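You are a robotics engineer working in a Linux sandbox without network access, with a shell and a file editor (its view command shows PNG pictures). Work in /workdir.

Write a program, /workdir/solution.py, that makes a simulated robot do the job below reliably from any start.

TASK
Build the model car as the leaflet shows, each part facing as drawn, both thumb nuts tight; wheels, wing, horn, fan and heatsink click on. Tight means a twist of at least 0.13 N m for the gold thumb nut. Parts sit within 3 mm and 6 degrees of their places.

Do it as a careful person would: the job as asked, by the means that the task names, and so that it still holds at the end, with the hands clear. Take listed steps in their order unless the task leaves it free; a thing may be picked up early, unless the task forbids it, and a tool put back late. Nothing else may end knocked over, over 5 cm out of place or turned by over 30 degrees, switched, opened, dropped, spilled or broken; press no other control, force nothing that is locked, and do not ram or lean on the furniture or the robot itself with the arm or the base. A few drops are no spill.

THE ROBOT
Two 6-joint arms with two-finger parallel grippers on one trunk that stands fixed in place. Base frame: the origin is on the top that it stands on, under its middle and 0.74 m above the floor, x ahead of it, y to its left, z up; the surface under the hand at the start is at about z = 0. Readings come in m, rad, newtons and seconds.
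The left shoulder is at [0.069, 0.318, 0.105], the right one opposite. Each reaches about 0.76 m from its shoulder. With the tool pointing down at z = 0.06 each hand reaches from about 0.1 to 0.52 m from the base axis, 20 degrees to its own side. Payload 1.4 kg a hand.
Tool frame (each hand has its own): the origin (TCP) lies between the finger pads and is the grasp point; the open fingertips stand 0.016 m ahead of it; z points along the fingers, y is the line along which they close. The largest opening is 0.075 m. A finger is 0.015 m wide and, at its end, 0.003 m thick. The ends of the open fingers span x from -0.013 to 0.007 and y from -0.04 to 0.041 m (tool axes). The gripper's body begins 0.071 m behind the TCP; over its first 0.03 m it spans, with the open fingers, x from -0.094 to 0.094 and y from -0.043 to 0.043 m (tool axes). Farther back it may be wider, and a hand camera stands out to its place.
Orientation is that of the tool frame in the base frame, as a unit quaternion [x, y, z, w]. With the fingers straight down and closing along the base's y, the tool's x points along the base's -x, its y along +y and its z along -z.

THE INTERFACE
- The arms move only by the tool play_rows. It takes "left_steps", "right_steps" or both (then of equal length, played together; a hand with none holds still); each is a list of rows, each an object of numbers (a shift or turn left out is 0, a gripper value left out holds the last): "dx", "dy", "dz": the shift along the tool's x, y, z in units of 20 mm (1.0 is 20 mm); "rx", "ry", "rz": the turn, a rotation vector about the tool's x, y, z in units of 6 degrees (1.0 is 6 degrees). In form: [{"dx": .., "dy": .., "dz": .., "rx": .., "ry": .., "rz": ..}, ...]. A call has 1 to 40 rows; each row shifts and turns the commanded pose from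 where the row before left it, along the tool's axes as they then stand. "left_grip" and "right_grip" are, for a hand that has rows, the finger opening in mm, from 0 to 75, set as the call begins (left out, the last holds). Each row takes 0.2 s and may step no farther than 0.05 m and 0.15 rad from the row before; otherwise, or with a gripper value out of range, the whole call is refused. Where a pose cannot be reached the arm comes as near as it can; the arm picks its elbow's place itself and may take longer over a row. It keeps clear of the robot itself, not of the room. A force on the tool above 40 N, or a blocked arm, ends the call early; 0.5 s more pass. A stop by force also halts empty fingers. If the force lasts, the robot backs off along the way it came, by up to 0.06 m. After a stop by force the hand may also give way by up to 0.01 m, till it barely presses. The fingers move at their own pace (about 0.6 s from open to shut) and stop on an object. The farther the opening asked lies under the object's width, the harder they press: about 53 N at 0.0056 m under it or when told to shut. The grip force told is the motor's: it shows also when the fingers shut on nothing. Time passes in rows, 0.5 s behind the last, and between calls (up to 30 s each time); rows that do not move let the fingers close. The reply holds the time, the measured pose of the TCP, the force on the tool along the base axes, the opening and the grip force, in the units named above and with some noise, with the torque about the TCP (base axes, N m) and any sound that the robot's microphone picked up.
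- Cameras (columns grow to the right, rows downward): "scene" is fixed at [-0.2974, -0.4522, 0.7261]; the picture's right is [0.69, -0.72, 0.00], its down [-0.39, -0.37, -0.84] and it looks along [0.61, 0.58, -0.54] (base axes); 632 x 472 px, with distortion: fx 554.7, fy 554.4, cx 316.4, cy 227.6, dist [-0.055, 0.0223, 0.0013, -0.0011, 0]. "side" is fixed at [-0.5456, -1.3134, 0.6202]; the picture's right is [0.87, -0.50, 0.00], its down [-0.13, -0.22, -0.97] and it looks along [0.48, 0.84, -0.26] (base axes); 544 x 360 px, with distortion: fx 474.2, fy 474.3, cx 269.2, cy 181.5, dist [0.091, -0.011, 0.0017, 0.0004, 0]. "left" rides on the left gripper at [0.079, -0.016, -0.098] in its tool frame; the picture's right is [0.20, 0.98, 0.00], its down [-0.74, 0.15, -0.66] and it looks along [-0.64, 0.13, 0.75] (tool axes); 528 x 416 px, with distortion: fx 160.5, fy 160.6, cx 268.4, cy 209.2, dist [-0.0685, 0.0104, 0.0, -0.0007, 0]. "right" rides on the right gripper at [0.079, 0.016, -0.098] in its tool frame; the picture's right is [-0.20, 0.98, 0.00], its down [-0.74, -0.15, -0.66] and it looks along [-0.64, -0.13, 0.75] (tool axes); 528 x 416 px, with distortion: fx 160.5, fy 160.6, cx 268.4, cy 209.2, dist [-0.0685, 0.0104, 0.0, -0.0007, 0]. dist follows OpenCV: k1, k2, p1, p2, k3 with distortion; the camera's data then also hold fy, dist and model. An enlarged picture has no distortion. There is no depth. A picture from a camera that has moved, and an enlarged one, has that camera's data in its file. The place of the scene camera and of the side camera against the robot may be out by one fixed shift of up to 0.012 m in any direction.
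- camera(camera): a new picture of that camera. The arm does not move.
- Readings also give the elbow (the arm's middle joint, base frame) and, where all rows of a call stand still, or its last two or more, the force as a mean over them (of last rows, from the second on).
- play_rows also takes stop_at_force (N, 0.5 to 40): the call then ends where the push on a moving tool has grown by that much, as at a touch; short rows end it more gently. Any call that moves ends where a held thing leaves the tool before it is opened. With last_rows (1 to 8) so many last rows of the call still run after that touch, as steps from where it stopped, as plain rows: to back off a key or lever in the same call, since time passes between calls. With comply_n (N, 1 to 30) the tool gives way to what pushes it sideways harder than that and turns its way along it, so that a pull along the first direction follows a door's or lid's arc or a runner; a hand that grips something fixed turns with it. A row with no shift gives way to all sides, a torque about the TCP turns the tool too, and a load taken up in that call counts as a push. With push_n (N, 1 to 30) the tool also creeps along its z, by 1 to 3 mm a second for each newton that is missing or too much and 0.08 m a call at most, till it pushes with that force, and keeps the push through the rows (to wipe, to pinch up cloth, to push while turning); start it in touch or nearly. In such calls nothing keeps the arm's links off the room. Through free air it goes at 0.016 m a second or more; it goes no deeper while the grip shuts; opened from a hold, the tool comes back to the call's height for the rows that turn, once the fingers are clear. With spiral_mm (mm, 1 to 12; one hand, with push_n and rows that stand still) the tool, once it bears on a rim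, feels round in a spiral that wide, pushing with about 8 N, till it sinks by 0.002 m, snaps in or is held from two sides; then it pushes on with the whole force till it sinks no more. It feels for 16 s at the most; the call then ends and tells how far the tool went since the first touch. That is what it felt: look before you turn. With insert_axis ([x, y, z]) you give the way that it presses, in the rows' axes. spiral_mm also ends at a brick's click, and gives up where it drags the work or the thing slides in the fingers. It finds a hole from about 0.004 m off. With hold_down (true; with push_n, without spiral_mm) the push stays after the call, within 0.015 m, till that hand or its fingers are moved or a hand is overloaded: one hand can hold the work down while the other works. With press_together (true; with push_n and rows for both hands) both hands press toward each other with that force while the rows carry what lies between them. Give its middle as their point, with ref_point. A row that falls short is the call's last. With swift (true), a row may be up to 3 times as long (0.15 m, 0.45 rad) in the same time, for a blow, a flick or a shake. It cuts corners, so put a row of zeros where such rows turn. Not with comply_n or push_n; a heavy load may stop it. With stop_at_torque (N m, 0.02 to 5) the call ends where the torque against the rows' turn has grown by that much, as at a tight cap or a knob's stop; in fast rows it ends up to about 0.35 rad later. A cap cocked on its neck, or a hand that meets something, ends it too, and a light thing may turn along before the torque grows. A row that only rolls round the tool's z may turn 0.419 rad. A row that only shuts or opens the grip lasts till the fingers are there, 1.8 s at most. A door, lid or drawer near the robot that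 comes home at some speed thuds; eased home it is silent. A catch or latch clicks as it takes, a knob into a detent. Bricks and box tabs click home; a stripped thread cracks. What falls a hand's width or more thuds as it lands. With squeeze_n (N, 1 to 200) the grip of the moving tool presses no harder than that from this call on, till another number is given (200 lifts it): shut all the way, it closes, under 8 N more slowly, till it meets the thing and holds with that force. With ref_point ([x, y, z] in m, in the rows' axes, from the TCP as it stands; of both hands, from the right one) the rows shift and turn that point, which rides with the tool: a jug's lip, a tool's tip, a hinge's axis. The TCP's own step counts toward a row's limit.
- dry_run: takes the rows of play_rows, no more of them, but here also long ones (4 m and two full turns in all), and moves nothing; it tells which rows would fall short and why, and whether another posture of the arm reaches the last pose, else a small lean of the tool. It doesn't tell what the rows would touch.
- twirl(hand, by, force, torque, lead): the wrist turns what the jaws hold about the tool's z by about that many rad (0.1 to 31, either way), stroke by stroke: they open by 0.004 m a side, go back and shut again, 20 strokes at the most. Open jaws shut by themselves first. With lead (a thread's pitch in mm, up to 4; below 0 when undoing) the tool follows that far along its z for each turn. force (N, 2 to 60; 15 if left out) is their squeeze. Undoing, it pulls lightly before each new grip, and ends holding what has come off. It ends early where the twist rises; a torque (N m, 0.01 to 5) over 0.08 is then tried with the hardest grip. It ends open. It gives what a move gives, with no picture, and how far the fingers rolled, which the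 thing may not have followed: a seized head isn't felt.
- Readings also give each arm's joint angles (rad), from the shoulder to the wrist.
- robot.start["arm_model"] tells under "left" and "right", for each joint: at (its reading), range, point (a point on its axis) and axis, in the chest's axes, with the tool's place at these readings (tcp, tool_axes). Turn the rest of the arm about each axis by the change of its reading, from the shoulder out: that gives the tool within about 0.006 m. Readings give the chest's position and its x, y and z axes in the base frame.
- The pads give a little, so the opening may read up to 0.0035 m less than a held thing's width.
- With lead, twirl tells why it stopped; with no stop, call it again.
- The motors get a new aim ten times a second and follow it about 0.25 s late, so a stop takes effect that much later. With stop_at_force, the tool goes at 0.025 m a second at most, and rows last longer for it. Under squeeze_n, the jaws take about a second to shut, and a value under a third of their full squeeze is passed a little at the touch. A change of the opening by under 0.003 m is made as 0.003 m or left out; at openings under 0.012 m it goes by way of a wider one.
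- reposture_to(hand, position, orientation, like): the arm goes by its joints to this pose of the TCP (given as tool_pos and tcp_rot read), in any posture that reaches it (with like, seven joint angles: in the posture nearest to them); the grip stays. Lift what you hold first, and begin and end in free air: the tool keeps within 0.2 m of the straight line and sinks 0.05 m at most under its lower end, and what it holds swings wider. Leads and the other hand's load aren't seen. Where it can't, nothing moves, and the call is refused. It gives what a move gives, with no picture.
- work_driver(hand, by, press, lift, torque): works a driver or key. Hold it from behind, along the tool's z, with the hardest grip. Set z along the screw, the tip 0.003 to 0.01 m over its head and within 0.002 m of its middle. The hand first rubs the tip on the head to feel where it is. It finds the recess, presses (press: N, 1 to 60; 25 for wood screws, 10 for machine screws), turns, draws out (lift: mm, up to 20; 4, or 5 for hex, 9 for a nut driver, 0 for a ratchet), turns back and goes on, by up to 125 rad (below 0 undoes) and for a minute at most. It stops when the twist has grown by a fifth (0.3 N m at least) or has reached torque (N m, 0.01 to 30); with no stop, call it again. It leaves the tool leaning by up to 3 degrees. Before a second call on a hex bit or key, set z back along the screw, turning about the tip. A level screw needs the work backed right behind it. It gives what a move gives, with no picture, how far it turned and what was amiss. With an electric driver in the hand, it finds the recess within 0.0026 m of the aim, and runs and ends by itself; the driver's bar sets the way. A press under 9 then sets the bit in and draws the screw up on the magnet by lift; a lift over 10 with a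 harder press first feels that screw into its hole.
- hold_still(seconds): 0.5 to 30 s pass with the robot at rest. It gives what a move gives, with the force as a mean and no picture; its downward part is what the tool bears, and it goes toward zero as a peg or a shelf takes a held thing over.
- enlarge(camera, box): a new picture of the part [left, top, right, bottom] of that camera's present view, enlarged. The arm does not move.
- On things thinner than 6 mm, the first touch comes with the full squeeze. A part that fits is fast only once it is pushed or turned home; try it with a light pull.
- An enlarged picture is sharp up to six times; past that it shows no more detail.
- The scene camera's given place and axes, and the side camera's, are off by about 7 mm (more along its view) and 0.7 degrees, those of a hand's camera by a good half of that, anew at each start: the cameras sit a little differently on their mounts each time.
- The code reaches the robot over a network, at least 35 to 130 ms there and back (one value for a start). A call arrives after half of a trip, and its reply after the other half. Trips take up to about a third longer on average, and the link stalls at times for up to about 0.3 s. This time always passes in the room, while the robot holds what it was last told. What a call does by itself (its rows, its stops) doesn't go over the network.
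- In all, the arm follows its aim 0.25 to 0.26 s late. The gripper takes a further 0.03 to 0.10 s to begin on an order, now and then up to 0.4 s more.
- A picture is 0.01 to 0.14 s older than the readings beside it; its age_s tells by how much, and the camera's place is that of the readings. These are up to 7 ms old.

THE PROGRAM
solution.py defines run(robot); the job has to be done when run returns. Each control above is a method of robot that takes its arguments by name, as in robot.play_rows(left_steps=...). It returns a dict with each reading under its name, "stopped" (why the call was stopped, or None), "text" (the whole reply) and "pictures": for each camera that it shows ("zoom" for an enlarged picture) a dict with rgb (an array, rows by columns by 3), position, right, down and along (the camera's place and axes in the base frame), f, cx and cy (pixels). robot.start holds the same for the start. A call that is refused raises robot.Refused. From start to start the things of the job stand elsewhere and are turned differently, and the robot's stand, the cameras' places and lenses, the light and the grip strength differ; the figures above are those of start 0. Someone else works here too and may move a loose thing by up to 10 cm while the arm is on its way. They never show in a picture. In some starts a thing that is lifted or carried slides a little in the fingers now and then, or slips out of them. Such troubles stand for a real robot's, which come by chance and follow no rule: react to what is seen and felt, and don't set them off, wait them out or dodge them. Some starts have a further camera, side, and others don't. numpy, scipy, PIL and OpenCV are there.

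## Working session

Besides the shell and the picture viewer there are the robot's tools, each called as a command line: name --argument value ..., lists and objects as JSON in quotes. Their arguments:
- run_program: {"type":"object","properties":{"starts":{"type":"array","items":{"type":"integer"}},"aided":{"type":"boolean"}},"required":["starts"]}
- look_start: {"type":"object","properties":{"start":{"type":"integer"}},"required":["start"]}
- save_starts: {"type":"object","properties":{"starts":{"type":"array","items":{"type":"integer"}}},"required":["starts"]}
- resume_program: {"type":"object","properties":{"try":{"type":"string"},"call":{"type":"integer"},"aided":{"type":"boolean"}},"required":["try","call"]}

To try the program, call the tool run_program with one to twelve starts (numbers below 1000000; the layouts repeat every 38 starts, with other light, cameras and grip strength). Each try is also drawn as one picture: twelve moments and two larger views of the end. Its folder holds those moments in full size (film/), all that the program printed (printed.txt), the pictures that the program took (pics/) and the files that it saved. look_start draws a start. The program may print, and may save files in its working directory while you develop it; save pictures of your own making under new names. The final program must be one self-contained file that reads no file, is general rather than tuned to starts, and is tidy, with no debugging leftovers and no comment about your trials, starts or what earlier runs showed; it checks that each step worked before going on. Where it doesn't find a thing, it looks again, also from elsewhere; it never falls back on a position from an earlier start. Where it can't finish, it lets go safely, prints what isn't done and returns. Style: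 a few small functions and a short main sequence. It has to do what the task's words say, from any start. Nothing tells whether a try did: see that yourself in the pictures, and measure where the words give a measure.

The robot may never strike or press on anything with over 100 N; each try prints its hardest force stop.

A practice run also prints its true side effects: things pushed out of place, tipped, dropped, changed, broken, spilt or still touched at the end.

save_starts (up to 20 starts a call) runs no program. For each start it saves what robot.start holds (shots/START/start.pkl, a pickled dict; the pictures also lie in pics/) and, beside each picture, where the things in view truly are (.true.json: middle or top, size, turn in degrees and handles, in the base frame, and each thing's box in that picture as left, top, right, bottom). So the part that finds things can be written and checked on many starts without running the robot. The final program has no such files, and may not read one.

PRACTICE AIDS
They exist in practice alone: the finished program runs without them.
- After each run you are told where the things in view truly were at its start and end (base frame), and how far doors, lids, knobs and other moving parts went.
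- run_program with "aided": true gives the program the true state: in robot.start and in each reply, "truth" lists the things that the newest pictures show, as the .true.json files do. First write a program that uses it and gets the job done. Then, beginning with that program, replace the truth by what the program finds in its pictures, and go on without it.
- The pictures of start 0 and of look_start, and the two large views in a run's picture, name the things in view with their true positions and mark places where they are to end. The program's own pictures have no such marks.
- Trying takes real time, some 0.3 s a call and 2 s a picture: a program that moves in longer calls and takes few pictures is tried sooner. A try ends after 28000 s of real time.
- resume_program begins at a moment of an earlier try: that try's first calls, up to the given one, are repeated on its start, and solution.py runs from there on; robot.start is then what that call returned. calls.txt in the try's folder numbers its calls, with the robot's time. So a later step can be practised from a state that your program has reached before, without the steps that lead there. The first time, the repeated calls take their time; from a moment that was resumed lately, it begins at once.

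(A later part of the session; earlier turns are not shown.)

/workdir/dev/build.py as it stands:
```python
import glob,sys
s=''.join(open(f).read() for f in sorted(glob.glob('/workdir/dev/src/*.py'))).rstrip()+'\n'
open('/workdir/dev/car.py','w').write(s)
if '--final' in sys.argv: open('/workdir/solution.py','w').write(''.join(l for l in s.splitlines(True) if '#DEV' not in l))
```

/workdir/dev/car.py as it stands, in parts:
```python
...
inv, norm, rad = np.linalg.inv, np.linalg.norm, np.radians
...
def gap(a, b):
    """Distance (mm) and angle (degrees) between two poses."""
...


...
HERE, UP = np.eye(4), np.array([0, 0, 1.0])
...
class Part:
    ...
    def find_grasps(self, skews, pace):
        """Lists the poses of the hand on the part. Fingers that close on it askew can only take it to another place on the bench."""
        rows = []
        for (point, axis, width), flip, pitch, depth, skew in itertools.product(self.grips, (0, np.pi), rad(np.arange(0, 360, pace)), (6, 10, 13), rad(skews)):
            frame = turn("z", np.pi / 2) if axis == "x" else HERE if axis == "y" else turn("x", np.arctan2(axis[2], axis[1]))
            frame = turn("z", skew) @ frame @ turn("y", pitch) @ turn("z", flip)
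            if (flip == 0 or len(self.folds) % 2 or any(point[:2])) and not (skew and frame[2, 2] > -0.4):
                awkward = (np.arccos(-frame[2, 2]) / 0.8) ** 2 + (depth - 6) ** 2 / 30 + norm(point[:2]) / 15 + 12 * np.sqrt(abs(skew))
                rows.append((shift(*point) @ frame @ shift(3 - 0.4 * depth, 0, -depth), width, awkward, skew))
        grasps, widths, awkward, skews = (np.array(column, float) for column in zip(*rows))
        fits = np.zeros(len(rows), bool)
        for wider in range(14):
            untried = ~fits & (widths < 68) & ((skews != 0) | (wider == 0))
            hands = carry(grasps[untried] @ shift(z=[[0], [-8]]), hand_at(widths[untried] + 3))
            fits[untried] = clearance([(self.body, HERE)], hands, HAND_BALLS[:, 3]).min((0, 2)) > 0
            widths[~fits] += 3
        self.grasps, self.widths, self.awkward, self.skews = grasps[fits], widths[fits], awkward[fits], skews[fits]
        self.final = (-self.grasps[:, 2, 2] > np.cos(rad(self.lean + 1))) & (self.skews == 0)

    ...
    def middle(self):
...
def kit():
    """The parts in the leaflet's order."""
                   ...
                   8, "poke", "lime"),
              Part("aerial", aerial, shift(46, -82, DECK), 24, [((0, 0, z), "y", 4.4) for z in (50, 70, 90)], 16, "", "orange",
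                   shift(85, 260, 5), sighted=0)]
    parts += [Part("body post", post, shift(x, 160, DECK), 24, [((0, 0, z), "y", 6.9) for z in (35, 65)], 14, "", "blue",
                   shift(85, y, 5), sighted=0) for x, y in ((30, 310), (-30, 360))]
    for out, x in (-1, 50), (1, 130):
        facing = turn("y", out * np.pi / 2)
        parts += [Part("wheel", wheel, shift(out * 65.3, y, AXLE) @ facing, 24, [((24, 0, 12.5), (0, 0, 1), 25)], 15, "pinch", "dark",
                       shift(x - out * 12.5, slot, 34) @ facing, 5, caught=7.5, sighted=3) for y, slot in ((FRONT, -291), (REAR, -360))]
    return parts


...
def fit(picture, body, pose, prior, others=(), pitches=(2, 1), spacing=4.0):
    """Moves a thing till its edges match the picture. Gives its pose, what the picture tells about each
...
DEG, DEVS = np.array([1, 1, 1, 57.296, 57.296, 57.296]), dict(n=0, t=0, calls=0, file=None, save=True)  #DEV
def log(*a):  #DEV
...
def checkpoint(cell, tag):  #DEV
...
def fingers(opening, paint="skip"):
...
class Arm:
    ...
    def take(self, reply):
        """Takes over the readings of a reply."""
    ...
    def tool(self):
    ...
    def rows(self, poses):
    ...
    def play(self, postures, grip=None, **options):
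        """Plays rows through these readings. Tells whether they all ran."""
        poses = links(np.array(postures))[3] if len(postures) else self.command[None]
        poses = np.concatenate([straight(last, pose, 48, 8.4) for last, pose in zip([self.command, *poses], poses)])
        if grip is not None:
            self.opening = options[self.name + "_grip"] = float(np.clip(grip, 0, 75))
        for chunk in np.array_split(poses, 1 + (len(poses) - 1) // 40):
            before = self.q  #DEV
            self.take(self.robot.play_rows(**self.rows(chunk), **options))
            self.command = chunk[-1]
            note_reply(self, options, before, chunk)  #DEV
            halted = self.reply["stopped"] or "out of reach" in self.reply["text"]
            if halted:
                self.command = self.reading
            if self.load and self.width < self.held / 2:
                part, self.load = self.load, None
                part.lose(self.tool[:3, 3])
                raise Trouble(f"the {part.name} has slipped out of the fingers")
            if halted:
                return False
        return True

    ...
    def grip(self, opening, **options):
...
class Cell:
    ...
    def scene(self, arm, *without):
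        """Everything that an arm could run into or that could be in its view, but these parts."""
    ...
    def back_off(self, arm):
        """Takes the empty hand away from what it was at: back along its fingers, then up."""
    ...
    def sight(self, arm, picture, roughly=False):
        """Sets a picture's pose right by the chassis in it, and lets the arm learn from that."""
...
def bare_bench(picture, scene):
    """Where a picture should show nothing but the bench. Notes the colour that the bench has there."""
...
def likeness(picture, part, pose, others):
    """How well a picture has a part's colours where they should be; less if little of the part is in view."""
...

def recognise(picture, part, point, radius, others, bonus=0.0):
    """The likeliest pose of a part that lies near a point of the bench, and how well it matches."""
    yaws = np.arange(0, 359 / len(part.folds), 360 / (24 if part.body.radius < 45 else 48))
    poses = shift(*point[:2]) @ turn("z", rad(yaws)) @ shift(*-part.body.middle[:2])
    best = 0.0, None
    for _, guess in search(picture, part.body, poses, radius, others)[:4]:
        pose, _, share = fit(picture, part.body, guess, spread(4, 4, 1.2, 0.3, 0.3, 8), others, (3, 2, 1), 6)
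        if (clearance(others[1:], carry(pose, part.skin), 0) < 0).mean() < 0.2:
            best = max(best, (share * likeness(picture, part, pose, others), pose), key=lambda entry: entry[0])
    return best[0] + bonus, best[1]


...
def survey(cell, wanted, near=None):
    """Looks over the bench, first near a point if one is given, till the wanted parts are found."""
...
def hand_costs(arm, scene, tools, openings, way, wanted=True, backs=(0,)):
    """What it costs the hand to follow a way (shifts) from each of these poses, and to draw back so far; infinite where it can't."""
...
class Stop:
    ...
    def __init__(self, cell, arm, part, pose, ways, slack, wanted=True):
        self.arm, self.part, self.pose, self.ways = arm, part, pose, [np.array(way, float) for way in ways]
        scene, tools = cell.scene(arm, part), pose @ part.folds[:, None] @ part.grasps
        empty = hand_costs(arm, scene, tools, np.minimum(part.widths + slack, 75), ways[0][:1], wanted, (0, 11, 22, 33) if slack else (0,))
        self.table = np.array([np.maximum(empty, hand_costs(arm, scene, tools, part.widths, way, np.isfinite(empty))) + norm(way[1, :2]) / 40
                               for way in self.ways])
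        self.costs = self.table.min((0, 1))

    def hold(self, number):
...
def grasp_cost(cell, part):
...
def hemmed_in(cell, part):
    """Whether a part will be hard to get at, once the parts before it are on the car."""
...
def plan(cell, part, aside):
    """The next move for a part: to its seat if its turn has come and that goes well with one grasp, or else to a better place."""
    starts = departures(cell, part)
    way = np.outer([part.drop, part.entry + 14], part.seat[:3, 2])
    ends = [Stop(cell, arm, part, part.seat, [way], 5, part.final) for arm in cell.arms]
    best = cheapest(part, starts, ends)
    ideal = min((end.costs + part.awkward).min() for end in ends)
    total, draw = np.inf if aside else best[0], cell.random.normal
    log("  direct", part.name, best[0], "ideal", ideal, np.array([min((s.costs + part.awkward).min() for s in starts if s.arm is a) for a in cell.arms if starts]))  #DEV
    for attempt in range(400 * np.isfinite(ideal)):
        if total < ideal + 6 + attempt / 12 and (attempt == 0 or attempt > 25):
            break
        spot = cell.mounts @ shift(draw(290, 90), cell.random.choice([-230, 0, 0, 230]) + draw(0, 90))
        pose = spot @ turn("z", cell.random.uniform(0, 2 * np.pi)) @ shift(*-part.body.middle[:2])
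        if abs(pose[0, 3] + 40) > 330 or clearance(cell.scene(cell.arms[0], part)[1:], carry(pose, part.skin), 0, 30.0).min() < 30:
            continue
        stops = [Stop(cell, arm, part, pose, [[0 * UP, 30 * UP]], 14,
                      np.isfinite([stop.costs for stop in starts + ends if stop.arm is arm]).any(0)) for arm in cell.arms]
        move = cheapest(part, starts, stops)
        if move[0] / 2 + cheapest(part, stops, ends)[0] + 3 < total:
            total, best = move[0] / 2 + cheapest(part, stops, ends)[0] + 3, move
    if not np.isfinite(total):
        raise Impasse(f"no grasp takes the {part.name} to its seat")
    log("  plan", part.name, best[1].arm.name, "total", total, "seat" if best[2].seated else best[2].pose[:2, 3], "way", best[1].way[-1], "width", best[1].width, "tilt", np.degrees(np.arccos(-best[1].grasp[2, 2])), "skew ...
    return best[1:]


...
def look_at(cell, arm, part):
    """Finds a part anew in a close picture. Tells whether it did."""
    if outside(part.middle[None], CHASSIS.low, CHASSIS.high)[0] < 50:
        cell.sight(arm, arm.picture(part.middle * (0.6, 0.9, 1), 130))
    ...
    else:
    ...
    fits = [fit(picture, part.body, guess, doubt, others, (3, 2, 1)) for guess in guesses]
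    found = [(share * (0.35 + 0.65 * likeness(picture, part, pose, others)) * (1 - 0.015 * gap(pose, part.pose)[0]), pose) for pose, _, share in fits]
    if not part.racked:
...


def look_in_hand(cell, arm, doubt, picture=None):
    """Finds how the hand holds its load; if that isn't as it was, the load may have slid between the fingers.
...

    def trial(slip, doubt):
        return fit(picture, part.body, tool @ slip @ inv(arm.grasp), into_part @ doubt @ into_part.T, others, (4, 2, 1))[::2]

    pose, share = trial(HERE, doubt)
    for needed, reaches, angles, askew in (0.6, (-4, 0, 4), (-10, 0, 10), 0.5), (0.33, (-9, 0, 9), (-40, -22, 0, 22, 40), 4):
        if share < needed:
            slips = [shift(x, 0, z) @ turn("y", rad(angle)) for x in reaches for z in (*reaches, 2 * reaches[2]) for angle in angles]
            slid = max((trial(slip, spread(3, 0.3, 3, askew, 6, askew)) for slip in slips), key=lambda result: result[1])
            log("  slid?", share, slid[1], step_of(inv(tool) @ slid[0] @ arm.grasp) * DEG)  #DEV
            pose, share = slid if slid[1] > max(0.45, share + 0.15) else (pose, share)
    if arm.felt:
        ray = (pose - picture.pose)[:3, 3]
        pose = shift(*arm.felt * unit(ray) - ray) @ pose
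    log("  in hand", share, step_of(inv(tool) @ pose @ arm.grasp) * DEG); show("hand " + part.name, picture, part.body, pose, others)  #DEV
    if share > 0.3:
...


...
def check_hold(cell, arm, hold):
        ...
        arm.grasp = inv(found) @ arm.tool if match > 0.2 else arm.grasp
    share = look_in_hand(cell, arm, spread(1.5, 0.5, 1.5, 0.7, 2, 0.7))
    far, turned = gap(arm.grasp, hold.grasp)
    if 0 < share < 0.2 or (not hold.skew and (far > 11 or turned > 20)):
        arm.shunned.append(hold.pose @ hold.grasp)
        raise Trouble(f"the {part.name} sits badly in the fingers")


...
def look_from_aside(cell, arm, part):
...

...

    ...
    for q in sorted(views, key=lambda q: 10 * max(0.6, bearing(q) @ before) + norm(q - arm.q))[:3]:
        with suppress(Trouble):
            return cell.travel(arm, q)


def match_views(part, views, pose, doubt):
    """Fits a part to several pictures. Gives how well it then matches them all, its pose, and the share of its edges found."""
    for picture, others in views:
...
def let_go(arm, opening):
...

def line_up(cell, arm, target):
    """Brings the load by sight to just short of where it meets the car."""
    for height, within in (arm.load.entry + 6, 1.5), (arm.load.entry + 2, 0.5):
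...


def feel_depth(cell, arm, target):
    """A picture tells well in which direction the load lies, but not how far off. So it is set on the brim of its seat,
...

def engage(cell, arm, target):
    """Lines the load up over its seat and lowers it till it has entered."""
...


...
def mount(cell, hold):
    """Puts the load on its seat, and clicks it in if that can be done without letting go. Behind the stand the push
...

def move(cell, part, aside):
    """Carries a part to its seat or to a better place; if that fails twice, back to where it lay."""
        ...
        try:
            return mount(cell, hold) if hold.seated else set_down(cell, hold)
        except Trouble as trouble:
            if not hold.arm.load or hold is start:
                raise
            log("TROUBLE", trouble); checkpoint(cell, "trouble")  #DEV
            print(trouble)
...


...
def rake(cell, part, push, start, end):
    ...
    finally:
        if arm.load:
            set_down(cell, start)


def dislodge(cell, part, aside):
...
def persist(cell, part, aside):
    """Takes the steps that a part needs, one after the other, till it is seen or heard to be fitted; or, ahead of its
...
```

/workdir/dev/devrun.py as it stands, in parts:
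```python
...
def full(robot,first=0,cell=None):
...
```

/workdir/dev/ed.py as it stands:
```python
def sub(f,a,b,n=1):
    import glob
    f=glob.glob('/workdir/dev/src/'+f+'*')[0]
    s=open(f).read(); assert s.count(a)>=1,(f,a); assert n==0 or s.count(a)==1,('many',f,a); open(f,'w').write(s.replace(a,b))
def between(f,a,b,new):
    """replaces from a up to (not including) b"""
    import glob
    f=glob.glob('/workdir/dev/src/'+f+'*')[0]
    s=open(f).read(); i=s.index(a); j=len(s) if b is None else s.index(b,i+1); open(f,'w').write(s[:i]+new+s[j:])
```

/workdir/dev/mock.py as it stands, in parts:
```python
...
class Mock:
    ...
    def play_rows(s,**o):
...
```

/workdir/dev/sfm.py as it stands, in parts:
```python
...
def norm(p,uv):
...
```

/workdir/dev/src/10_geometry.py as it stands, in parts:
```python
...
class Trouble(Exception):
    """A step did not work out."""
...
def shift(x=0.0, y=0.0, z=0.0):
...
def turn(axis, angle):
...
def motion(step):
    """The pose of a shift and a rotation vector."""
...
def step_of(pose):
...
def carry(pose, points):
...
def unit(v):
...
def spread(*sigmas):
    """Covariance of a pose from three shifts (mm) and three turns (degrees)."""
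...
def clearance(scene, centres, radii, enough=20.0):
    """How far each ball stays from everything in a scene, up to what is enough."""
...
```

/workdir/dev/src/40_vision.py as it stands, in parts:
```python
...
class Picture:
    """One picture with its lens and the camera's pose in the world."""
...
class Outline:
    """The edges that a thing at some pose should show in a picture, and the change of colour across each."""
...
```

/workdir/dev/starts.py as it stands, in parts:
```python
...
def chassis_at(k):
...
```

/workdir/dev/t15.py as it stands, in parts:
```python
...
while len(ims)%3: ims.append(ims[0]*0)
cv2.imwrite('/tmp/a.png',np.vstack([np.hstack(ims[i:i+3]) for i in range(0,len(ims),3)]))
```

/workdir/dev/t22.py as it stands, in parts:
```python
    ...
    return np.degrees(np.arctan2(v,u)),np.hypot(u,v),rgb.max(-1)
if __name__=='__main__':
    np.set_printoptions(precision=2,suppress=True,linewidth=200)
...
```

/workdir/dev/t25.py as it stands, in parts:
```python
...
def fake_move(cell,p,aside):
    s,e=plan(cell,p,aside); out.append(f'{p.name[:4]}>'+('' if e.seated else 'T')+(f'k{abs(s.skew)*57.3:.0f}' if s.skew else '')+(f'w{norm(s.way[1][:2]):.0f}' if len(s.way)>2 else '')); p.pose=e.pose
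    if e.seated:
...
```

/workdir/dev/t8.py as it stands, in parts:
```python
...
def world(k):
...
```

```bash
cd /workdir; grep -h "slid?" runs/046_*/log.txt | wc -l; for s in 134 135 136 137 138 139 140 141 142 143 144 145; do awk -v s=$s '/ plan /{for(i=1;i<=NF;i++) if($i=="plan") p=$(i+1)} /slid\?/{for(i=1;i<=NF;i++) if($i=="slid?"){a=$(i+1);b=$(i+2)}; if(b>0.45 && b>a+0.15) print s,p,$0}' runs/046_start$s/log.txt; done | sed 's/  */ /g' | cut -c1-150
```

```text
386
134 wing [2222 t3378 c417] slid? 0.33 0.49 [ 0.41 -0.35 1.41 0.29 17.16 0.13]
136 bumper [628 t786 c160] slid? 0.38 0.54 [-11.51 -0.81 12.27 -1.03 0.28 -1.42]
138 heatsink [509 t871 c175] slid? 0.49 0.65 [-7.42 0.6 14.63 -1.04 24.09 0.93]
138 speed [621 t1013 c207] slid? 0.4 0.7 [ 0.07 0.08 0.17 -0.13 0.04 0.3 ]
138 wheel [1543 t2292 c363] slid? 0.45 0.72 [ -6.62 -0.02 8.42 0.1 -29.82 -0.11]
139 speed [348 t483 c407] slid? 0.42 0.6 [-3.7 -0.21 -1.77 0.05 19.06 0.17]
139 speed [372 t508 c413] slid? 0.5 0.67 [-5.2 0.01 -2.37 -0.34 -0.45 0.37]
139 speed [397 t532 c419] slid? 0.51 0.69 [ 0. -2.08 -8.97 0.46 -2.43 -0.12]
139 speed [455 t591 c438] slid? 0.34 0.56 [-2.46 2.05 4.73 -0.06 -3.79 -0.08]
139 speed [472 t606 c440] slid? 0.44 0.63 [-4.22 0.06 0.22 0.05 21.59 0.16]
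139 speed [515 t649 c450] slid? 0.43 0.62 [ 2.84 -0.1 -3.33 0.22 -19.25 -0.04]
139 speed [540 t674 c458] slid? 0.45 0.61 [-4.21 -0.26 -2.71 -0.14 12.26 0.39]
140 fan [451 t646 c128] slid? 0.33 0.56 [ -8.27 0.12 17.45 -3.67 -21.31 -1. ]
140 fan [454 t655 c130] slid? 0.2 0.49 [ 0.67 -0.13 -18.12 0.81 21.24 -0.46]
140 fan [463 t664 c133] slid? 0.34 0.5 [-3.07 0.07 7.06 -0.04 -8.65 -0.03]
140 fan [466 t669 c136] slid? 0.26 0.51 [ 2.33 -0.17 -8.15 0.42 8.77 -0.11]
144 motor [386 t534 c149] slid? 0.41 0.57 [-4.04 0.03 0.63 -0.09 10.63 0.03]
144 motor [403 t550 c152] slid? 0.46 0.63 [ 6.53 0.09 0.33 0.44 -16.9 -0.22]
144 wheel [1467 t1912 c345] slid? 0.33 0.77 [ 4.59 -0.05 15.57 -0.66 9.82 -0.91]
144 wheel [1494 t1940 c355] slid? 0.16 0.64 [ 0.35 -0.42 13.42 1.97 -30.17 12.52]
144 wheel [1524 t1974 c363] slid? 0.56 0.89 [10.92 -0.24 2.92 0.84 11.39 -0.41]
144 wheel [1675 t2137 c385] slid? 0.53 0.82 [ 2.19 -0.37 22.48 -0.73 -35.37 0.5 ]
```

```bash
cd /workdir/dev; export OMP_NUM_THREADS=1; cat > t34.py <<'EOF'
from devrun import *
import glob,re
DEVS['save']=False
K={p.name:p for p in kit()}
def load(f):
    d=pickle.load(open(f,'rb')); p=Picture(dict(rgb=cv2.imdecode(d['png'],1),f=d['focal'][0],fy=d['focal'][1],cx=d['centre'][0]+.5,cy=d['centre'][1]+.5,dist=d['lens']),d['pose'])
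    ot=[(K[b].body if b in K else getattr(car,b),q) if isinstance(b,str) else (b,q) for b,q in d['extra']]
    return p,d['at'],ot
if __name__=='__main__':
  ims=[]
  for s in range(134,146):
    d=f'/workdir/runs/046_start{s}'; F=sorted(glob.glob(d+'/v*_hand_*.pkl')); n=0; S=None
    for l in open(d+'/log.txt'):
        if 'slid?' in l:
            v=[float(x) for x in re.findall(r'-?\d+\.?\d*',l.split('slid?')[1])]
            if v[1]>.45 and v[1]>v[0]+.15: S=v
        if ' in hand ' in l:
            if S:
                p,at,ot=load(F[n]); part=K[F[n].split('_hand_')[1][:-4].replace('_',' ')]; tool=ot[-1][1]; before=tool@inv(motion(np.array(S[2:])/DEG))@inv(tool)@at
                bare_bench(p,ot); b2=fit(p,part.body,before,spread(1,1,1,1,1,1),ot,(2,1))[0]
                print(s,part.name,S[:2],'like',round(likeness(p,part,b2,ot),2),round(likeness(p,part,at,ot),2),'moved',(carry(at,[part.body.middle])-carry(before,[part.body.middle]))[0].round(),'pen',clearance(ot[:-1],carry(at,part.skin),0).min().round(1),clearance(ot[:-1],carry(before,part.skin),0).min().round(1),'padin',clearance([(part.body,at)],carry(tool,[(3,0,10),(0,0,3),(-3,0,-5)]),0).round(1))
                im=(255*(p.rgb[...,::-1]/255.)**.6).astype(np.uint8).copy()
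                for q,c in ((b2,(0,0,255)),(at,(0,255,0))):
                    for u in Outline(p,part.body,q,ot,4).pixels: cv2.circle(im,(int(u[0]),int(u[1])),1,c,-1)
                cv2.putText(im,f'{s} {part.name}',(3,20),0,.7,(0,255,255),2); ims.append(cv2.resize(im,None,fx=.6,fy=.6,interpolation=cv2.INTER_AREA))
            n+=1; S=None
  while len(ims)%5: ims.append(ims[0]*0)
  cv2.imwrite('/tmp/a.png',np.vstack([np.hstack(ims[i:i+5]) for i in range(0,len(ims),5)]))
EOF
python3 t34.py
```

```text
134 wing [0.33, 0.49] like 0.93 0.88 moved [-3.  3. -4.] pen 20.0 20.0 padin [-0.7  0.9  8.9]
136 bumper [0.38, 0.54] like 0.68 0.73 moved [ 7. 15. -2.] pen -0.7 1.0 padin [-3.2  3.9 11.9]
138 heatsink [0.49, 0.65] like 0.93 0.9 moved [  4.   7. -10.] pen 8.1 16.9 padin [ 0.   7.5 15.9]
138 speed controller [0.4, 0.7] like 0.89 0.89 moved [ 0.  0. -0.] pen 20.0 20.0 padin [-4.   3.4 11.6]
138 wheel [0.45, 0.72] like 0.66 0.96 moved [  1.  21. -10.] pen 20.0 8.7 padin [-10.5  -4.    4.6]
139 speed controller [0.42, 0.6] like 0.62 0.64 moved [-3. -0.  2.] pen -0.3 0.3 padin [-6.6 -0.1  6.8]
139 speed controller [0.5, 0.67] like 0.78 0.63 moved [2. 0. 6.] pen 1.5 -0.4 padin [-8.1 -1.4  5.2]
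139 speed controller [0.51, 0.69] like 0.89 0.5 moved [-7. -2.  6.] pen 0.7 0.8 padin [-8.2 -1.4  6. ]
139 speed controller [0.34, 0.56] like 0.72 0.73 moved [ 6.  2. -2.] pen 0.5 3.0 padin [-4.3  3.1 11.3]
139 speed controller [0.44, 0.63] like 0.62 0.64 moved [-2.  0.  1.] pen -0.6 0.5 padin [-5.8  0.4  6.2]
139 speed controller [0.43, 0.62] like 0.82 0.79 moved [-0. -0.  4.] pen 2.9 0.7 padin [-3.9  3.5 11.7]
139 speed controller [0.45, 0.61] like 0.65 0.64 moved [-1. -0.  4.] pen 0.1 0.2 padin [-7.8 -1.   6.5]
140 fan [0.33, 0.56] like 0.47 0.03 moved [  1. -14. -18.] pen -8.8 0.3 padin [19.9 20.  20. ]
140 fan [0.2, 0.49] like 0.51 0.42 moved [-0. 13. 16.] pen 20.0 4.7 padin [-0.  7. 15.]
140 fan [0.34, 0.5] like 0.56 0.59 moved [-0. -5. -7.] pen -8.6 -0.7 padin [ 7.8 14.3 20. ]
140 fan [0.26, 0.51] like 0.33 0.32 moved [0. 6. 8.] pen 14.6 5.1 padin [-0.8  6.1 14.1]
144 motor [0.41, 0.57] like 0.67 0.67 moved [-0. -1.  0.] pen 1.2 2.7 padin [-5.9  0.9  9.1]
144 motor [0.46, 0.63] like 0.62 0.61 moved [0. 1. 0.] pen -1.2 -0.1 padin [-6.3  0.5  8.9]
144 wheel [0.33, 0.77] like 0.68 0.97 moved [ -1.  -5. -20.] pen 8.6 18.1 padin [ 1.9  6.9 12.7]
144 wheel [0.16, 0.64] like 0.6 0.99 moved [ -3.  12. -21.] pen 10.0 20.0 padin [-6.7  0.8  8.9]
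144 wheel [0.56, 0.89] like 0.54 0.96 moved [ -1.  -7. -14.] pen 14.3 20.0 padin [-10.2  -9.6  -3.3]
144 wheel [0.53, 0.82] like 0.54 0.97 moved [ -0.   1. -36.] pen 0.8 18.4 padin [ 2.8 10.3 16.2]
```

View /tmp/a.png

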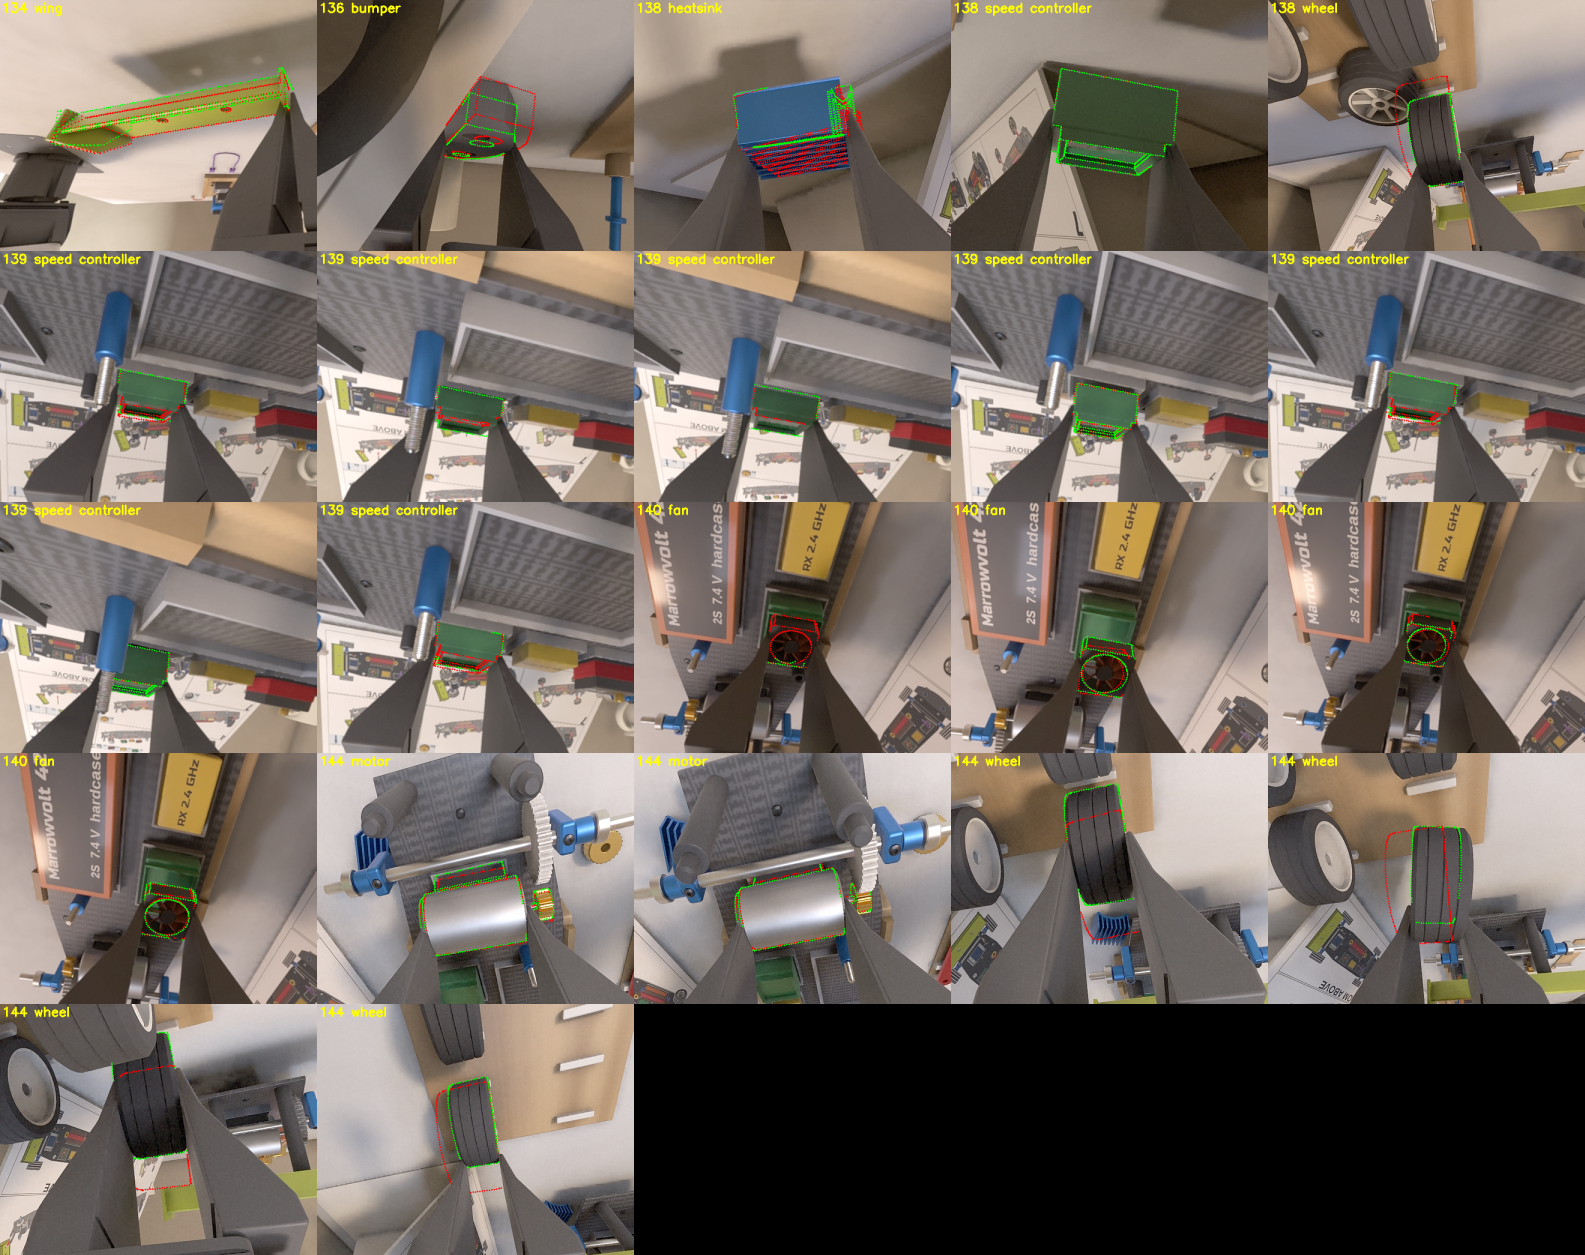

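```bash
cd /workdir; dev/at 046_start144 1440 1545 | grep -v "sight\|ease" | cut -c1-210 | head -50; cat /tmp/t25a.txt /tmp/t25b.txt
```

```text
[1443] INSPECT body post [0.63 0.62 0.63 0.63] 0.63 [-0.45 0.29 -0.08 0.3 -0.37 -0.3 ]
[1443] FITTED body post
[1443] plan wheel right total 7.57 seat way [0. 0. 38.] width 25.0 tilt 90.0 skew 0.0 cost 7.57
[1450] look wheel [0.81 0.81] [-1.84 -0.59 -2.19 0.14 0.08 -1.25] at [64.69 -289.7 32.56 47.82 -80.54 -47.55]
[1453] look wheel [0.79 0.79] [0.41 0.04 0.29 -0.01 0.19 -1.93] at [64.4 -290.05 32.79 49.34 -79.75 -48.93]
[1465] gripped 24.3 of 25.0 opening 49.0 [-0.27 -0.01 -2.18]
[1467] slid? 0.33 0.77 [4.59 -0.05 15.57 -0.66 9.82 -0.91]
[1467] in hand 0.77 [4.59 -0.05 15.57 -0.66 9.82 -0.91]
[1467] TROUBLE the wheel sits badly in the fingers
[1469] crept 3 {} moved [0.07 0. -0.8 ] F [1.6, 0.4, 3.0]
[1472] plan wheel right total 8.43 seat way [0. 0. 38.] width 25.0 tilt 90.0 skew 0.0 cost 8.43
[1478] look wheel [0.79 0.79] [6.45 3.72 2.94 -0.99 -1.03 1.4 ] at [58.14 -287.62 32.72 -62.93 -73.71 65.59]
[1483] look wheel [0.73 0.72] [-1.4 -1.38 -0.49 -0.13 -0.04 -0.33] at [58.68 -289.16 33.92 -62.76 -73.98 65.3 ]
[1492] gripped 26.1 of 25.0 opening 49.0 [12.94 -2.28 2.5 ]
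[1494] slid? 0.16 0.34 [-21.64 0.91 19.78 -0.03 -41.16 0.93]
[1494] slid? 0.16 0.64 [0.35 -0.42 13.42 1.97 -30.17 12.52]
[1494] in hand 0.64 [0.35 -0.42 13.42 1.97 -30.17 12.52]
[1494] TROUBLE the wheel sits badly in the fingers
[1496] crept 3 {} moved [0.23 0.01 -6.68] F [2.3, -1.8, 1.9]
[1499] plan wheel right total 10.79 seat way [0. 0. 38.] width 25.0 tilt 90.0 skew 0.0 cost 10.79
[1505] look wheel [0.4 0.4] [5.91 3.22 -0.69 1.41 2.08 0.03] at [65.29 -284.9 32.89 82.15 -64.22 -92.26]
[1509] look wheel [0.38 0.24] [-1.03 -0.22 0.77 0.28 1.24 -0.62] at [64.69 -283.76 33.1 83.62 -63.44 -91.49]
[1522] gripped 24.3 of 25.0 opening 49.0 [1.33 -0.58 1.54]
[1524] slid? 0.56 0.89 [10.92 -0.24 2.92 0.84 11.39 -0.41]
[1524] in hand 0.89 [10.92 -0.24 2.92 0.84 11.39 -0.41]
[1524] TROUBLE the wheel sits badly in the fingers
[1526] crept 3 {} moved [0.96 0.18 -2.38] F [0.2, -1.8, 3.9]
[1530] plan wheel right total 11.52 seat way [0. 0. 38.] width 25.0 tilt 90.0 skew 0.0 cost 11.52
[1535] look wheel [0.79 0.78] [-0.63 -1.3 -0.82 0.27 -0.17 2.84] at [65.85 -292.73 34.16 -10.69 -90.29 -1.56]
[1541] look wheel [0.77 0.77] [-0.26 0.61 0.67 0.1 -0.11 0.13] at [65.27 -292.07 33.83 -10.72 -90.39 -1.37]
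[1544] gripped 24.3 of 25.0 opening 49.0 [-0.92 -0.88 0.2 ]
0 34 horn>T heat>T thum>T
19 48 spee>Tk15 thum:rake horn? wing>T
```

```bash
cd /workdir/dev; cat > /tmp/e2.py <<'EOF'
import sys; sys.path.insert(0,'/workdir/dev')
from ed import *
between('90','''    def trial(slip, doubt):''','''    if arm.felt:
        ray''','''    def trial(slip, doubt):
        return fit(picture, part.body, tool @ slip @ inv(arm.grasp), into_part @ doubt @ into_part.T, others, (4, 2, 1))[::2]

    pose, share = trial(HERE, doubt)
    for needed, reaches, angles, askew in (0.6, (-4, 0, 4), (-10, 0, 10), 0.5), (0.33, (-9, 0, 9), (-40, -22, 0, 22, 40), 4):
        if share < needed:
            slips = [shift(x, 0, z) @ turn("y", rad(angle)) for x in reaches for z in (*reaches, 2 * reaches[2]) for angle in angles]
            slid = max((trial(slip, spread(3, 0.3, 3, askew, 6, askew)) for slip in slips), key=lambda result: result[1])
            log("  slid?", share, slid[1], step_of(inv(tool) @ slid[0] @ arm.grasp) * DEG)  #DEV
            if slid[1] > max(0.45, share + 0.15) and overlap(part, inv(slid[0]) @ tool) > -6:
                bare_bench(picture, others)
                log("  merits", merit(picture, part, *slid, others), merit(picture, part, pose, share, others))  #DEV
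                pose, share = slid if merit(picture, part, *slid, others) > 1.4 * merit(picture, part, pose, share, others) else (pose, share)
''')
sub('90','''def look_in_hand(''','''def overlap(part, grasp):
    """How deep in a part the fingertips' pads lie."""
    return -clearance([(part.body, inv(grasp))], np.array([(3, 0, 11), (1, 0, 5)]), 0).min()


def look_in_hand(''')
sub('90','''(share * (0.35 + 0.65 * likeness(picture, part, pose, others)) * (1''','''(merit(picture, part, pose, share, others) * (1''')
sub('70','''def recognise(''','''def merit(picture, part, pose, share, others):
    """How well a part matches a picture by the share of its edges and, less so for the sake of glare, by its colours."""
    return share * (0.35 + 0.65 * likeness(picture, part, pose, others))


def recognise(''')
between('90','''    share = look_in_hand(cell, arm, spread(1.5''','''        arm.shunned.append(hold.pose @ hold.grasp)
        raise Trouble(f"the {part.name} sits''','''    if 0 < look_in_hand(cell, arm, spread(1.5, 0.5, 1.5, 0.7, 2, 0.7)) < 0.2:
''')
sub('90','''def move(cell, part, aside):''','''def adapted(cell, hold):
    """The end of a move as it suits the way in which the load really sits in the fingers."""
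    arm, part, tool = hold.arm, hold.arm.load, hold.pose @ hold.grasp
    if not hold.seated or gap(arm.grasp, hold.grasp) < (4, 6):
        return hold
    tools = hold.pose @ part.folds @ arm.grasp
    costs = hand_costs(arm, cell.scene(arm), tools, arm.width + 3, hold.way) + gap(tools, tool)[1] / 20
    log("  adapted", np.array(gap(arm.grasp, hold.grasp)), costs.min(), costs.argmin(), overlap(part, arm.grasp))  #DEV
    if np.isinf(costs.min()) or overlap(part, arm.grasp) < -0.5:
        raise Trouble(f"the {part.name} has slid too far in the fingers")
    return hold._replace(pose=hold.pose @ part.folds[costs.argmin()])


def move(cell, part, aside):''')
sub('90','''gap(arm.grasp, hold.grasp) < (4, 6):''','''np.less(gap(arm.grasp, hold.grasp), (5, 7)).all():''')
sub('90','return mount(cell, hold) if hold.seated else','return mount(cell, adapted(cell, hold)) if hold.seated else')
sub('90','if not hold.seated or np.less','if np.less')
# 6 aim
between('90','''def engage(cell, arm, target):''','''        line_up(cell, arm, target)
        log("  aligned"''','''def engage(cell, arm, seat):
    """Lines the load up over its seat and lowers it till it has entered. Tries by sight differ along the line of sight."""
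    part, up = arm.load, seat[:3, 2]
    for attempt in range(max(3, part.sighted)):
        if attempt >= part.sighted:
            feel_depth(cell, arm, seat)
        aside = unit(np.cross(up, np.cross(up, (seat - arm.tool @ arm.mount)[:3, 3])))
        target = shift(*aside * (0, 1.7, -1.7, 3.4, -3.4)[attempt] * (attempt < part.sighted)) @ seat
''')
sub('30','caught=7.5, sighted=3)','caught=7.5, sighted=5)')
# flat sight
sub('30','''        self.final = (''','''        self.blind = np.maximum(0, 7 - 18 * unit(carry(self.grasps, [(79, 0, -98)])[:, 0])[:, 2])
        self.final = (''')
sub('80','''        self.costs = self.table.min((0, 1))''','''        self.costs = self.table.min((0, 1)) + part.blind * (pose is part.seat and part.slot is None)''')
# refusals
sub('50','''            self.take(self.robot.play_rows(**self.rows(chunk), **options))
''','''            try:
                self.take(self.robot.play_rows(**self.rows(chunk), **options))
            except self.robot.Refused as refusal:
                raise Trouble(refusal) from refusal
''')
sub('90','''    if arm.load:
        let_go(arm, arm.width + 12)
    with suppress(Trouble):
        cell.back_off(arm)''','''    with suppress(Trouble):
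        if arm.load:
            let_go(arm, arm.width + 12)
        elif 3 < arm.width and arm.opening < arm.width - 2:
            arm.grip(arm.width + 9, squeeze_n=200)
        cell.back_off(arm)''')
sub('90','''        except Trouble as trouble:
            log("TROUBLE", trouble); checkpoint(cell, "trouble")  #DEV
            print(trouble)
            patience''','''        except (Trouble, ValueError, IndexError) as trouble:
            log("TROUBLE", trouble, "" if isinstance(trouble, Trouble) else "CRASH " + __import__("traceback").format_exc()); checkpoint(cell, "trouble")  #DEV
            print(trouble)
            patience''')
EOF
python3 /tmp/e2.py; python3 build.py; python3 lint.py | grep -v "^unused "; sleep 420; cat /tmp/t25a.txt /tmp/t25b.txt
```

```text
0 34 horn>T heat>T thum>T
1 40 bump>Tk30 thum>T wing>T
2 42 heat>T bump>Tk30 horn>T bump>T
3 40 serv>T horn>T thum>T
4 48 spee:drag spee>Tk15 fan>Tk15 heat:rake rece? thum?
5 30 batt>Tk30w50 horn>T bump>T thum?
6 17 fan? thum>T
7 32 rece:rake horn:drag heat? thum>T
8 27 rece>T bump>Tk30 !!wing wing>Tw60 thum>T thum>w10
9 28 rece>Tk15 bump>Tk30 horn>T heat>T bump>Tw10 thum>w10 wing>w50
10 45 !!receiver spee:drag thum:drag thum:drag !!receiver !!receiver !!receiver FAIL_receiver batt>w40 horn>T bump? thum>T
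11 19 horn>T thum>T
12 45 !!battery !!battery !!battery !!battery FAIL_battery fan? horn>T heat>T thum>T wing>w30
13 14 serv>T fan? bump>T thum?
14 28 heat:drag heat>Tk45 batt>w10 horn? thum>w10 thum>T
15 27 moto:drag moto>T bump>T thum>Tw20
19 48 spee>Tk15 thum:rake horn? wing>T
20 30 thum>T wing>T
21 38 spee>T horn>T heat? thum>T
22 27 bump:drag bump>Tk15 horn>T thum?
23 41 spee>Tk30 bump>T thum>T
24 46 horn:drag horn>Tk30 heat:drag thum>T
25 27 fan>Tk30 bump:drag bump>T thum>T
26 18 spee>Tk15 horn? bump>w20
27 16 bump>Tk30 moto>T fan?
28 20 serv>T horn? bump>T thum>Tw20
29 30 spee:rake bump:drag bump>Tk15 serv>T batt>w50 thum>T
30 77 !!heatsink thum:rake serv? !!heatsink !!heatsink !!heatsink FAIL_heatsink bump>T
31 41 rece>Tk30 !!thumb nut horn>T bump>Tw10 thum:rake thum>T
32 19 rece>w40 moto>T batt>T fan>w10 horn>T thum>T
33 29 rece>Tk30 heat:rake thum?
```

```bash
cd /workdir/dev; export OMP_NUM_THREADS=1; ls /workdir/runs/*/ck*survey.pkl | sed 's#/workdir/runs/##; s#/ck.*##' | awk -F'_start' '{printf "%d:%s ", $2%38, $0}' | tr ' ' '\n' | sort -n -s -t: -k1,1 | awk -F: '{a[$1]=a[$1]" "$2} END{for(k=0;k<38;k++) print k, a[k]}' | cut -c1-150; cat /tmp/t25a.txt /tmp/t25b.txt | grep -E "^(1[6-8]|3[4-7]) "
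```

```text
0  045_start114
1  045_start115
2  045_start116
3  036_start3 040_start41 042_start79
4  044_start80 045_start118
5  044_start81 045_start119
6  036_start6 040_start44 042_start82
7  044_start83
8  045_start122
9  045_start123
10 
11  036_start11 040_start49
12 
13  045_start127
14  045_start128
15  044_start91
16  036_start16 045_start130
17  044_start93
18  045_start132
19  045_start133
20  040_start58 046_start134
21  040_start59 042_start97 046_start135
22  044_start98 046_start136
23  046_start137
24  044_start100 046_start138
25  044_start101 046_start139
26  046_start140
27  046_start141
28  046_start142
29  046_start143
30  044_start106 046_start144
31  046_start145
32 
33  044_start109
34 
35 
36 
37 
34 24 horn:rake horn>Tk30w20 heat? bump>T
```

```bash
cd /workdir/dev; export OMP_NUM_THREADS=1; cat > real.py <<'EOF'
"""Layouts with the truth, filled up with what surveys found."""
from t8 import *
import glob,os
def real(k):
    cell=world(k); f=f'/tmp/lay{k}.pkl'
    if not os.path.exists(f):
        found=[]
        for g in sorted(glob.glob('/workdir/runs/*/ck*survey.pkl'),reverse=True):
            if int(g.split('_start')[1].split('/')[0].split('_')[0])%38==k:
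                try: found+=[(p.name,p.pose) for p in pickle.load(open(g,'rb')).parts if p.pose is not None and p.slot is None]
                except Exception as e: pass
        pickle.dump(found,open(f,'wb'))
    found=pickle.load(open(f,'rb'))
    for p in cell.parts:
        if p.pose is None:
            for n,q in found:
                if n==p.name and all(o.pose is None or o.name!=n or gap(o.pose,q)[0]>25 for o in cell.parts): p.pose=shift(*q[:2,3])@turn('z',np.arctan2(q[1,0],q[0,0])); break
    cell.busy=cell.arms[0]; return cell
if __name__=='__main__':
  car.log=lambda *a:None
  for k in range(*map(int,sys.argv[1].split(':'))):
    cell=real(k); out=[]
    for p in cell.parts:
        if p.slot is not None: continue
        if p.pose is None: out.append(p.name[:4]+'?'); continue
        if hemmed_in(cell,p):
            c0=grasp_cost(cell,p); p.find_grasps(SKEWS if len(p.folds)<5 else [0],3); c=grasp_cost(cell,p); p.find_grasps([0],12)
            if c>16: out.append(f'{p.name[:4]}({p.middle[0]:.0f},{p.middle[1]:.0f},{np.degrees(np.arctan2(p.pose[1,0],p.pose[0,0])):.0f}) {c:.0f}')
    print(k,chassis_at(k),*out,flush=True)
EOF
sleep 100; cat /tmp/t25a.txt /tmp/t25b.txt | grep -E "^(1[6-8]|3[4-7]) "; python3 real.py 0:19 > /tmp/ra.txt 2>&1 & python3 real.py 19:38 > /tmp/rb.txt 2>&1; wait; cat /tmp/ra.txt /tmp/rb.txt
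```

```text
16 18 bump>T
17 20 serv:drag heat>T
18 32 rece>Tk15w50 horn>Tk45 thum:rake fan>T thum?
34 24 horn:rake horn>Tk30w20 heat? bump>T
35 35 !!thumb nut horn? bump>T thum:rake thum>T thum>Tw30
36 35 serv>Tk15 rece>Tk15w50 heat:rake thum>T wing>T
37 20 thum>T spee>w10 horn>T thum?
0 [390. 230.]
1 [390.  30.]
2 [390.  30.]
3 [390. -70.]
4 [390. 230.] rece(28,-133,116) inf spee(247,250,180) inf heat(-45,-120,18) inf thum?
5 [390. 330.] thum(-15,104,-1) inf
6 [390. 130.]
7 [390.  30.] rece(-27,167,-163) inf horn(-77,-43,-80) inf heat(27,-147,171) inf
8 [390. 380.]
9 [390. 280.]
10 [390. 430.] rece(193,400,156) inf spee(46,447,114) inf bump? thum(149,299,65) inf
11 [390. 230.]
12 [290. 380.] batt(52,-164,143) inf fan?
13 [390. 280.]
14 [390. -70.] horn(-6,-99,-34) inf heat(309,-322,-88) inf
15 [390.  30.] moto(220,-263,75) inf
16 [390. 130.]
17 [390. 280.]
18 [390.  30.] thum(-32,-174,-59) inf
19 [390. -70.] horn? thum(22,153,42) inf
20 [390. 280.]
21 [390. -70.]
22 [390. 330.] thum(14,167,0) inf
23 [390.  30.]
24 [390.  30.] horn(72,104,-58) inf heat(208,-245,164) inf
25 [390. 230.] bump(-58,151,-107) inf
26 [290. 330.] horn(27,-151,76) inf
27 [340. 330.]
28 [390. 230.] horn(-18,137,149) inf
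29 [390. 230.] spee(8,169,-116) inf bump(126,457,173) inf
30 [390. -70.] serv(275,227,-42) inf thum(-52,-125,64) inf
31 [390. -70.] thum(-26,-140,112) inf
32 [340. 380.]
33 [340. -20.] heat(-23,-137,1) inf thum(-27,134,2) inf
34 [390. 230.] horn(-11,128,-106) inf heat?
35 [390. 130.] horn? thum(-37,116,-128) inf
36 [390.  30.] heat(-32,-169,-136) inf
37 [390.  30.] thum?
```

```bash
cd /workdir/dev; export OMP_NUM_THREADS=1; cat > t35.py <<'EOF'
# pre-pass simulation with ideal execution
from real import *
import time
car.log=lambda *a:None
def fake_move(cell,p,aside):
    s,e=plan(cell,p,aside); out.append(f'{p.name[:4]}>'+(f'k{abs(s.skew)*57.3:.0f}' if s.skew else '')+(f'w{norm(s.way[1][:2]):.0f}' if len(s.way)>2 else '')); p.pose=e.pose
def fake_drag(cell,p,push,*a): out.append(f'{p.name[:4]}:drag{p.middle[:2].round()}{push[:2].round()}'); p.next=shift(*push)@p.pose
def fake_rake(cell,p,push,*a): out.append(f'{p.name[:4]}:rake{p.middle[:2].round()}{push[:2].round()}'); p.next=shift(*push)@p.pose
def fake_survey(cell,w,near=None):
    for p in w: p.pose=p.next
car.move=fake_move; car.drag=fake_drag; car.rake=fake_rake; car.survey=fake_survey; car.recover=lambda c:None
car.print=lambda t:str(t) and out.append('!!'+str(t).replace('no grasp takes the ','').replace(' to its seat',''))
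car.checkpoint=lambda *a:None
if __name__=='__main__':
 for k in (map(int,sys.argv[1:]) if ':' not in sys.argv[1] else range(*map(int,sys.argv[1].split(':')))):
    t=time.time(); out=[]; cell=real(k)
    for p in cell.parts:
        if p.slot is None and p.pose is not None: persist(cell,p,True)
    print(k,round(time.time()-t),*out,'LEFT',[p.name for p in cell.parts if p.slot is None and p.pose is not None and hemmed_in(cell,p)],flush=True)
EOF
python3 t35.py 4 5 7 10 12 14 15 18 19 20 22 > /tmp/ra.txt 2>&1 & python3 t35.py 24 25 26 28 29 30 31 33 34 35 36 > /tmp/rb.txt 2>&1; wait; cat /tmp/ra.txt /tmp/rb.txt | sed 's/\. */ /g; s/\[ */[/g'
```

```text
4 33 !!receiver spee:drag[247 250 ][-58 16 ] spee>k15 fan>k15 heat:rake[-45 -120 ][-60 0 ] LEFT ['receiver']
5 18 batt>k30w50 !!thumb nut LEFT ['thumb nut']
7 30 rece:rake[-27 167 ][-60 0 ] horn:drag[-77 -43 ][-50 -87 ] !!heatsink LEFT ['heatsink']
10 15 !!receiver spee:drag[46 447 ][-135 -36 ] thum:drag[149 299 ][-0 -40 ] thum:drag[149 259 ][-40 -69 ] LEFT ['receiver']
12 14 !!battery LEFT ['battery']
14 17 !!horn heat:drag[309 -322 ][-80 0 ] heat>k45 LEFT ['horn']
15 6 moto:drag[220 -263 ][10 -39 ] LEFT []
18 17 rece>k15w50 horn>k45 thum:rake[-32 -174 ][-71 71 ] LEFT []
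19 11 spee>k15 thum:rake[22 153 ][77 21 ] LEFT []
20 2 LEFT []
22 11 bump:drag[165 368 ][16 -58 ] bump>k15 thum:rake[14 167 ][-135 -36 ] LEFT []
24 21 horn:drag[72 104 ][35 20 ] horn>k30 heat:drag[208 -245 ][-116 31 ] LEFT []
25 18 fan>k30 bump:drag[-58 151 ][36 135 ] LEFT []
26 16 spee>k15 !!horn LEFT ['horn']
28 11 horn:rake[-18 137 ][116 31 ] LEFT []
29 13 spee:rake[8 169 ][77 21 ] bump:drag[126 457 ][-135 -36 ] bump>k15 LEFT []
30 31 serv:drag[275 227 ][-30 52 ] serv>k15 !!heatsink thum:rake[-52 -125 ][-39 10 ] LEFT ['heatsink']
31 17 rece>k30 !!thumb nut LEFT ['thumb nut']
33 24 rece>k30 heat:rake[-23 -137 ][-97 26 ] thum:rake[-27 134 ][50 87 ] LEFT []
34 12 horn:rake[-11 128 ][-60 0 ] horn>k30w20 LEFT []
35 12 !!thumb nut LEFT ['thumb nut']
36 16 serv>k15 rece>k15w50 heat:rake[-32 -169 ][-87 50 ] LEFT []
```

```bash
cd /workdir/dev; export OMP_NUM_THREADS=1; cat > t36.py <<'EOF'
from real import *
import matplotlib; matplotlib.use('Agg')
EOF
python3 t36.py 2>&1 | tail -1; cat > t36.py <<'EOF'
from real import *
def draw(cell,title,extra=()):
    im=np.full((520,440,3),255,np.uint8); P=lambda p:np.c_[(p[:,0]+450)*.5,(520-p[:,1])*.5].astype(np.int32)
    def body(b,q,c):
        for s in b.solids: cv2.polylines(im,[cv2.convexHull(P(carry(q,s.corners)))],True,c,1)
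    for b,q in cell.scene(cell.arms[0])[1:8]: body(b,q,(170,170,170))
    for p in cell.parts:
        if p.pose is not None: body(p.body,p.pose,(0,0,220) if p.slot is None and hemmed_in(cell,p) else (0,130,0))
    for b,q,c in extra: body(b,q,c)
    cv2.putText(im,title,(3,20),0,.7,(0,0,0),2); return im
if __name__=='__main__':
    car.log=lambda *a:None
    ims=[draw(real(int(k)),k) for k in sys.argv[1:]]
    while len(ims)%4: ims.append(ims[0]*0)
    cv2.imwrite('/tmp/a.png',np.vstack([np.hstack(ims[i:i+4]) for i in range(0,len(ims),4)]))
EOF
python3 t36.py 4 5 7 10 12 14 24 26 30 15 25 20
```

```text
ModuleNotFoundError: No module named 'matplotlib'
```

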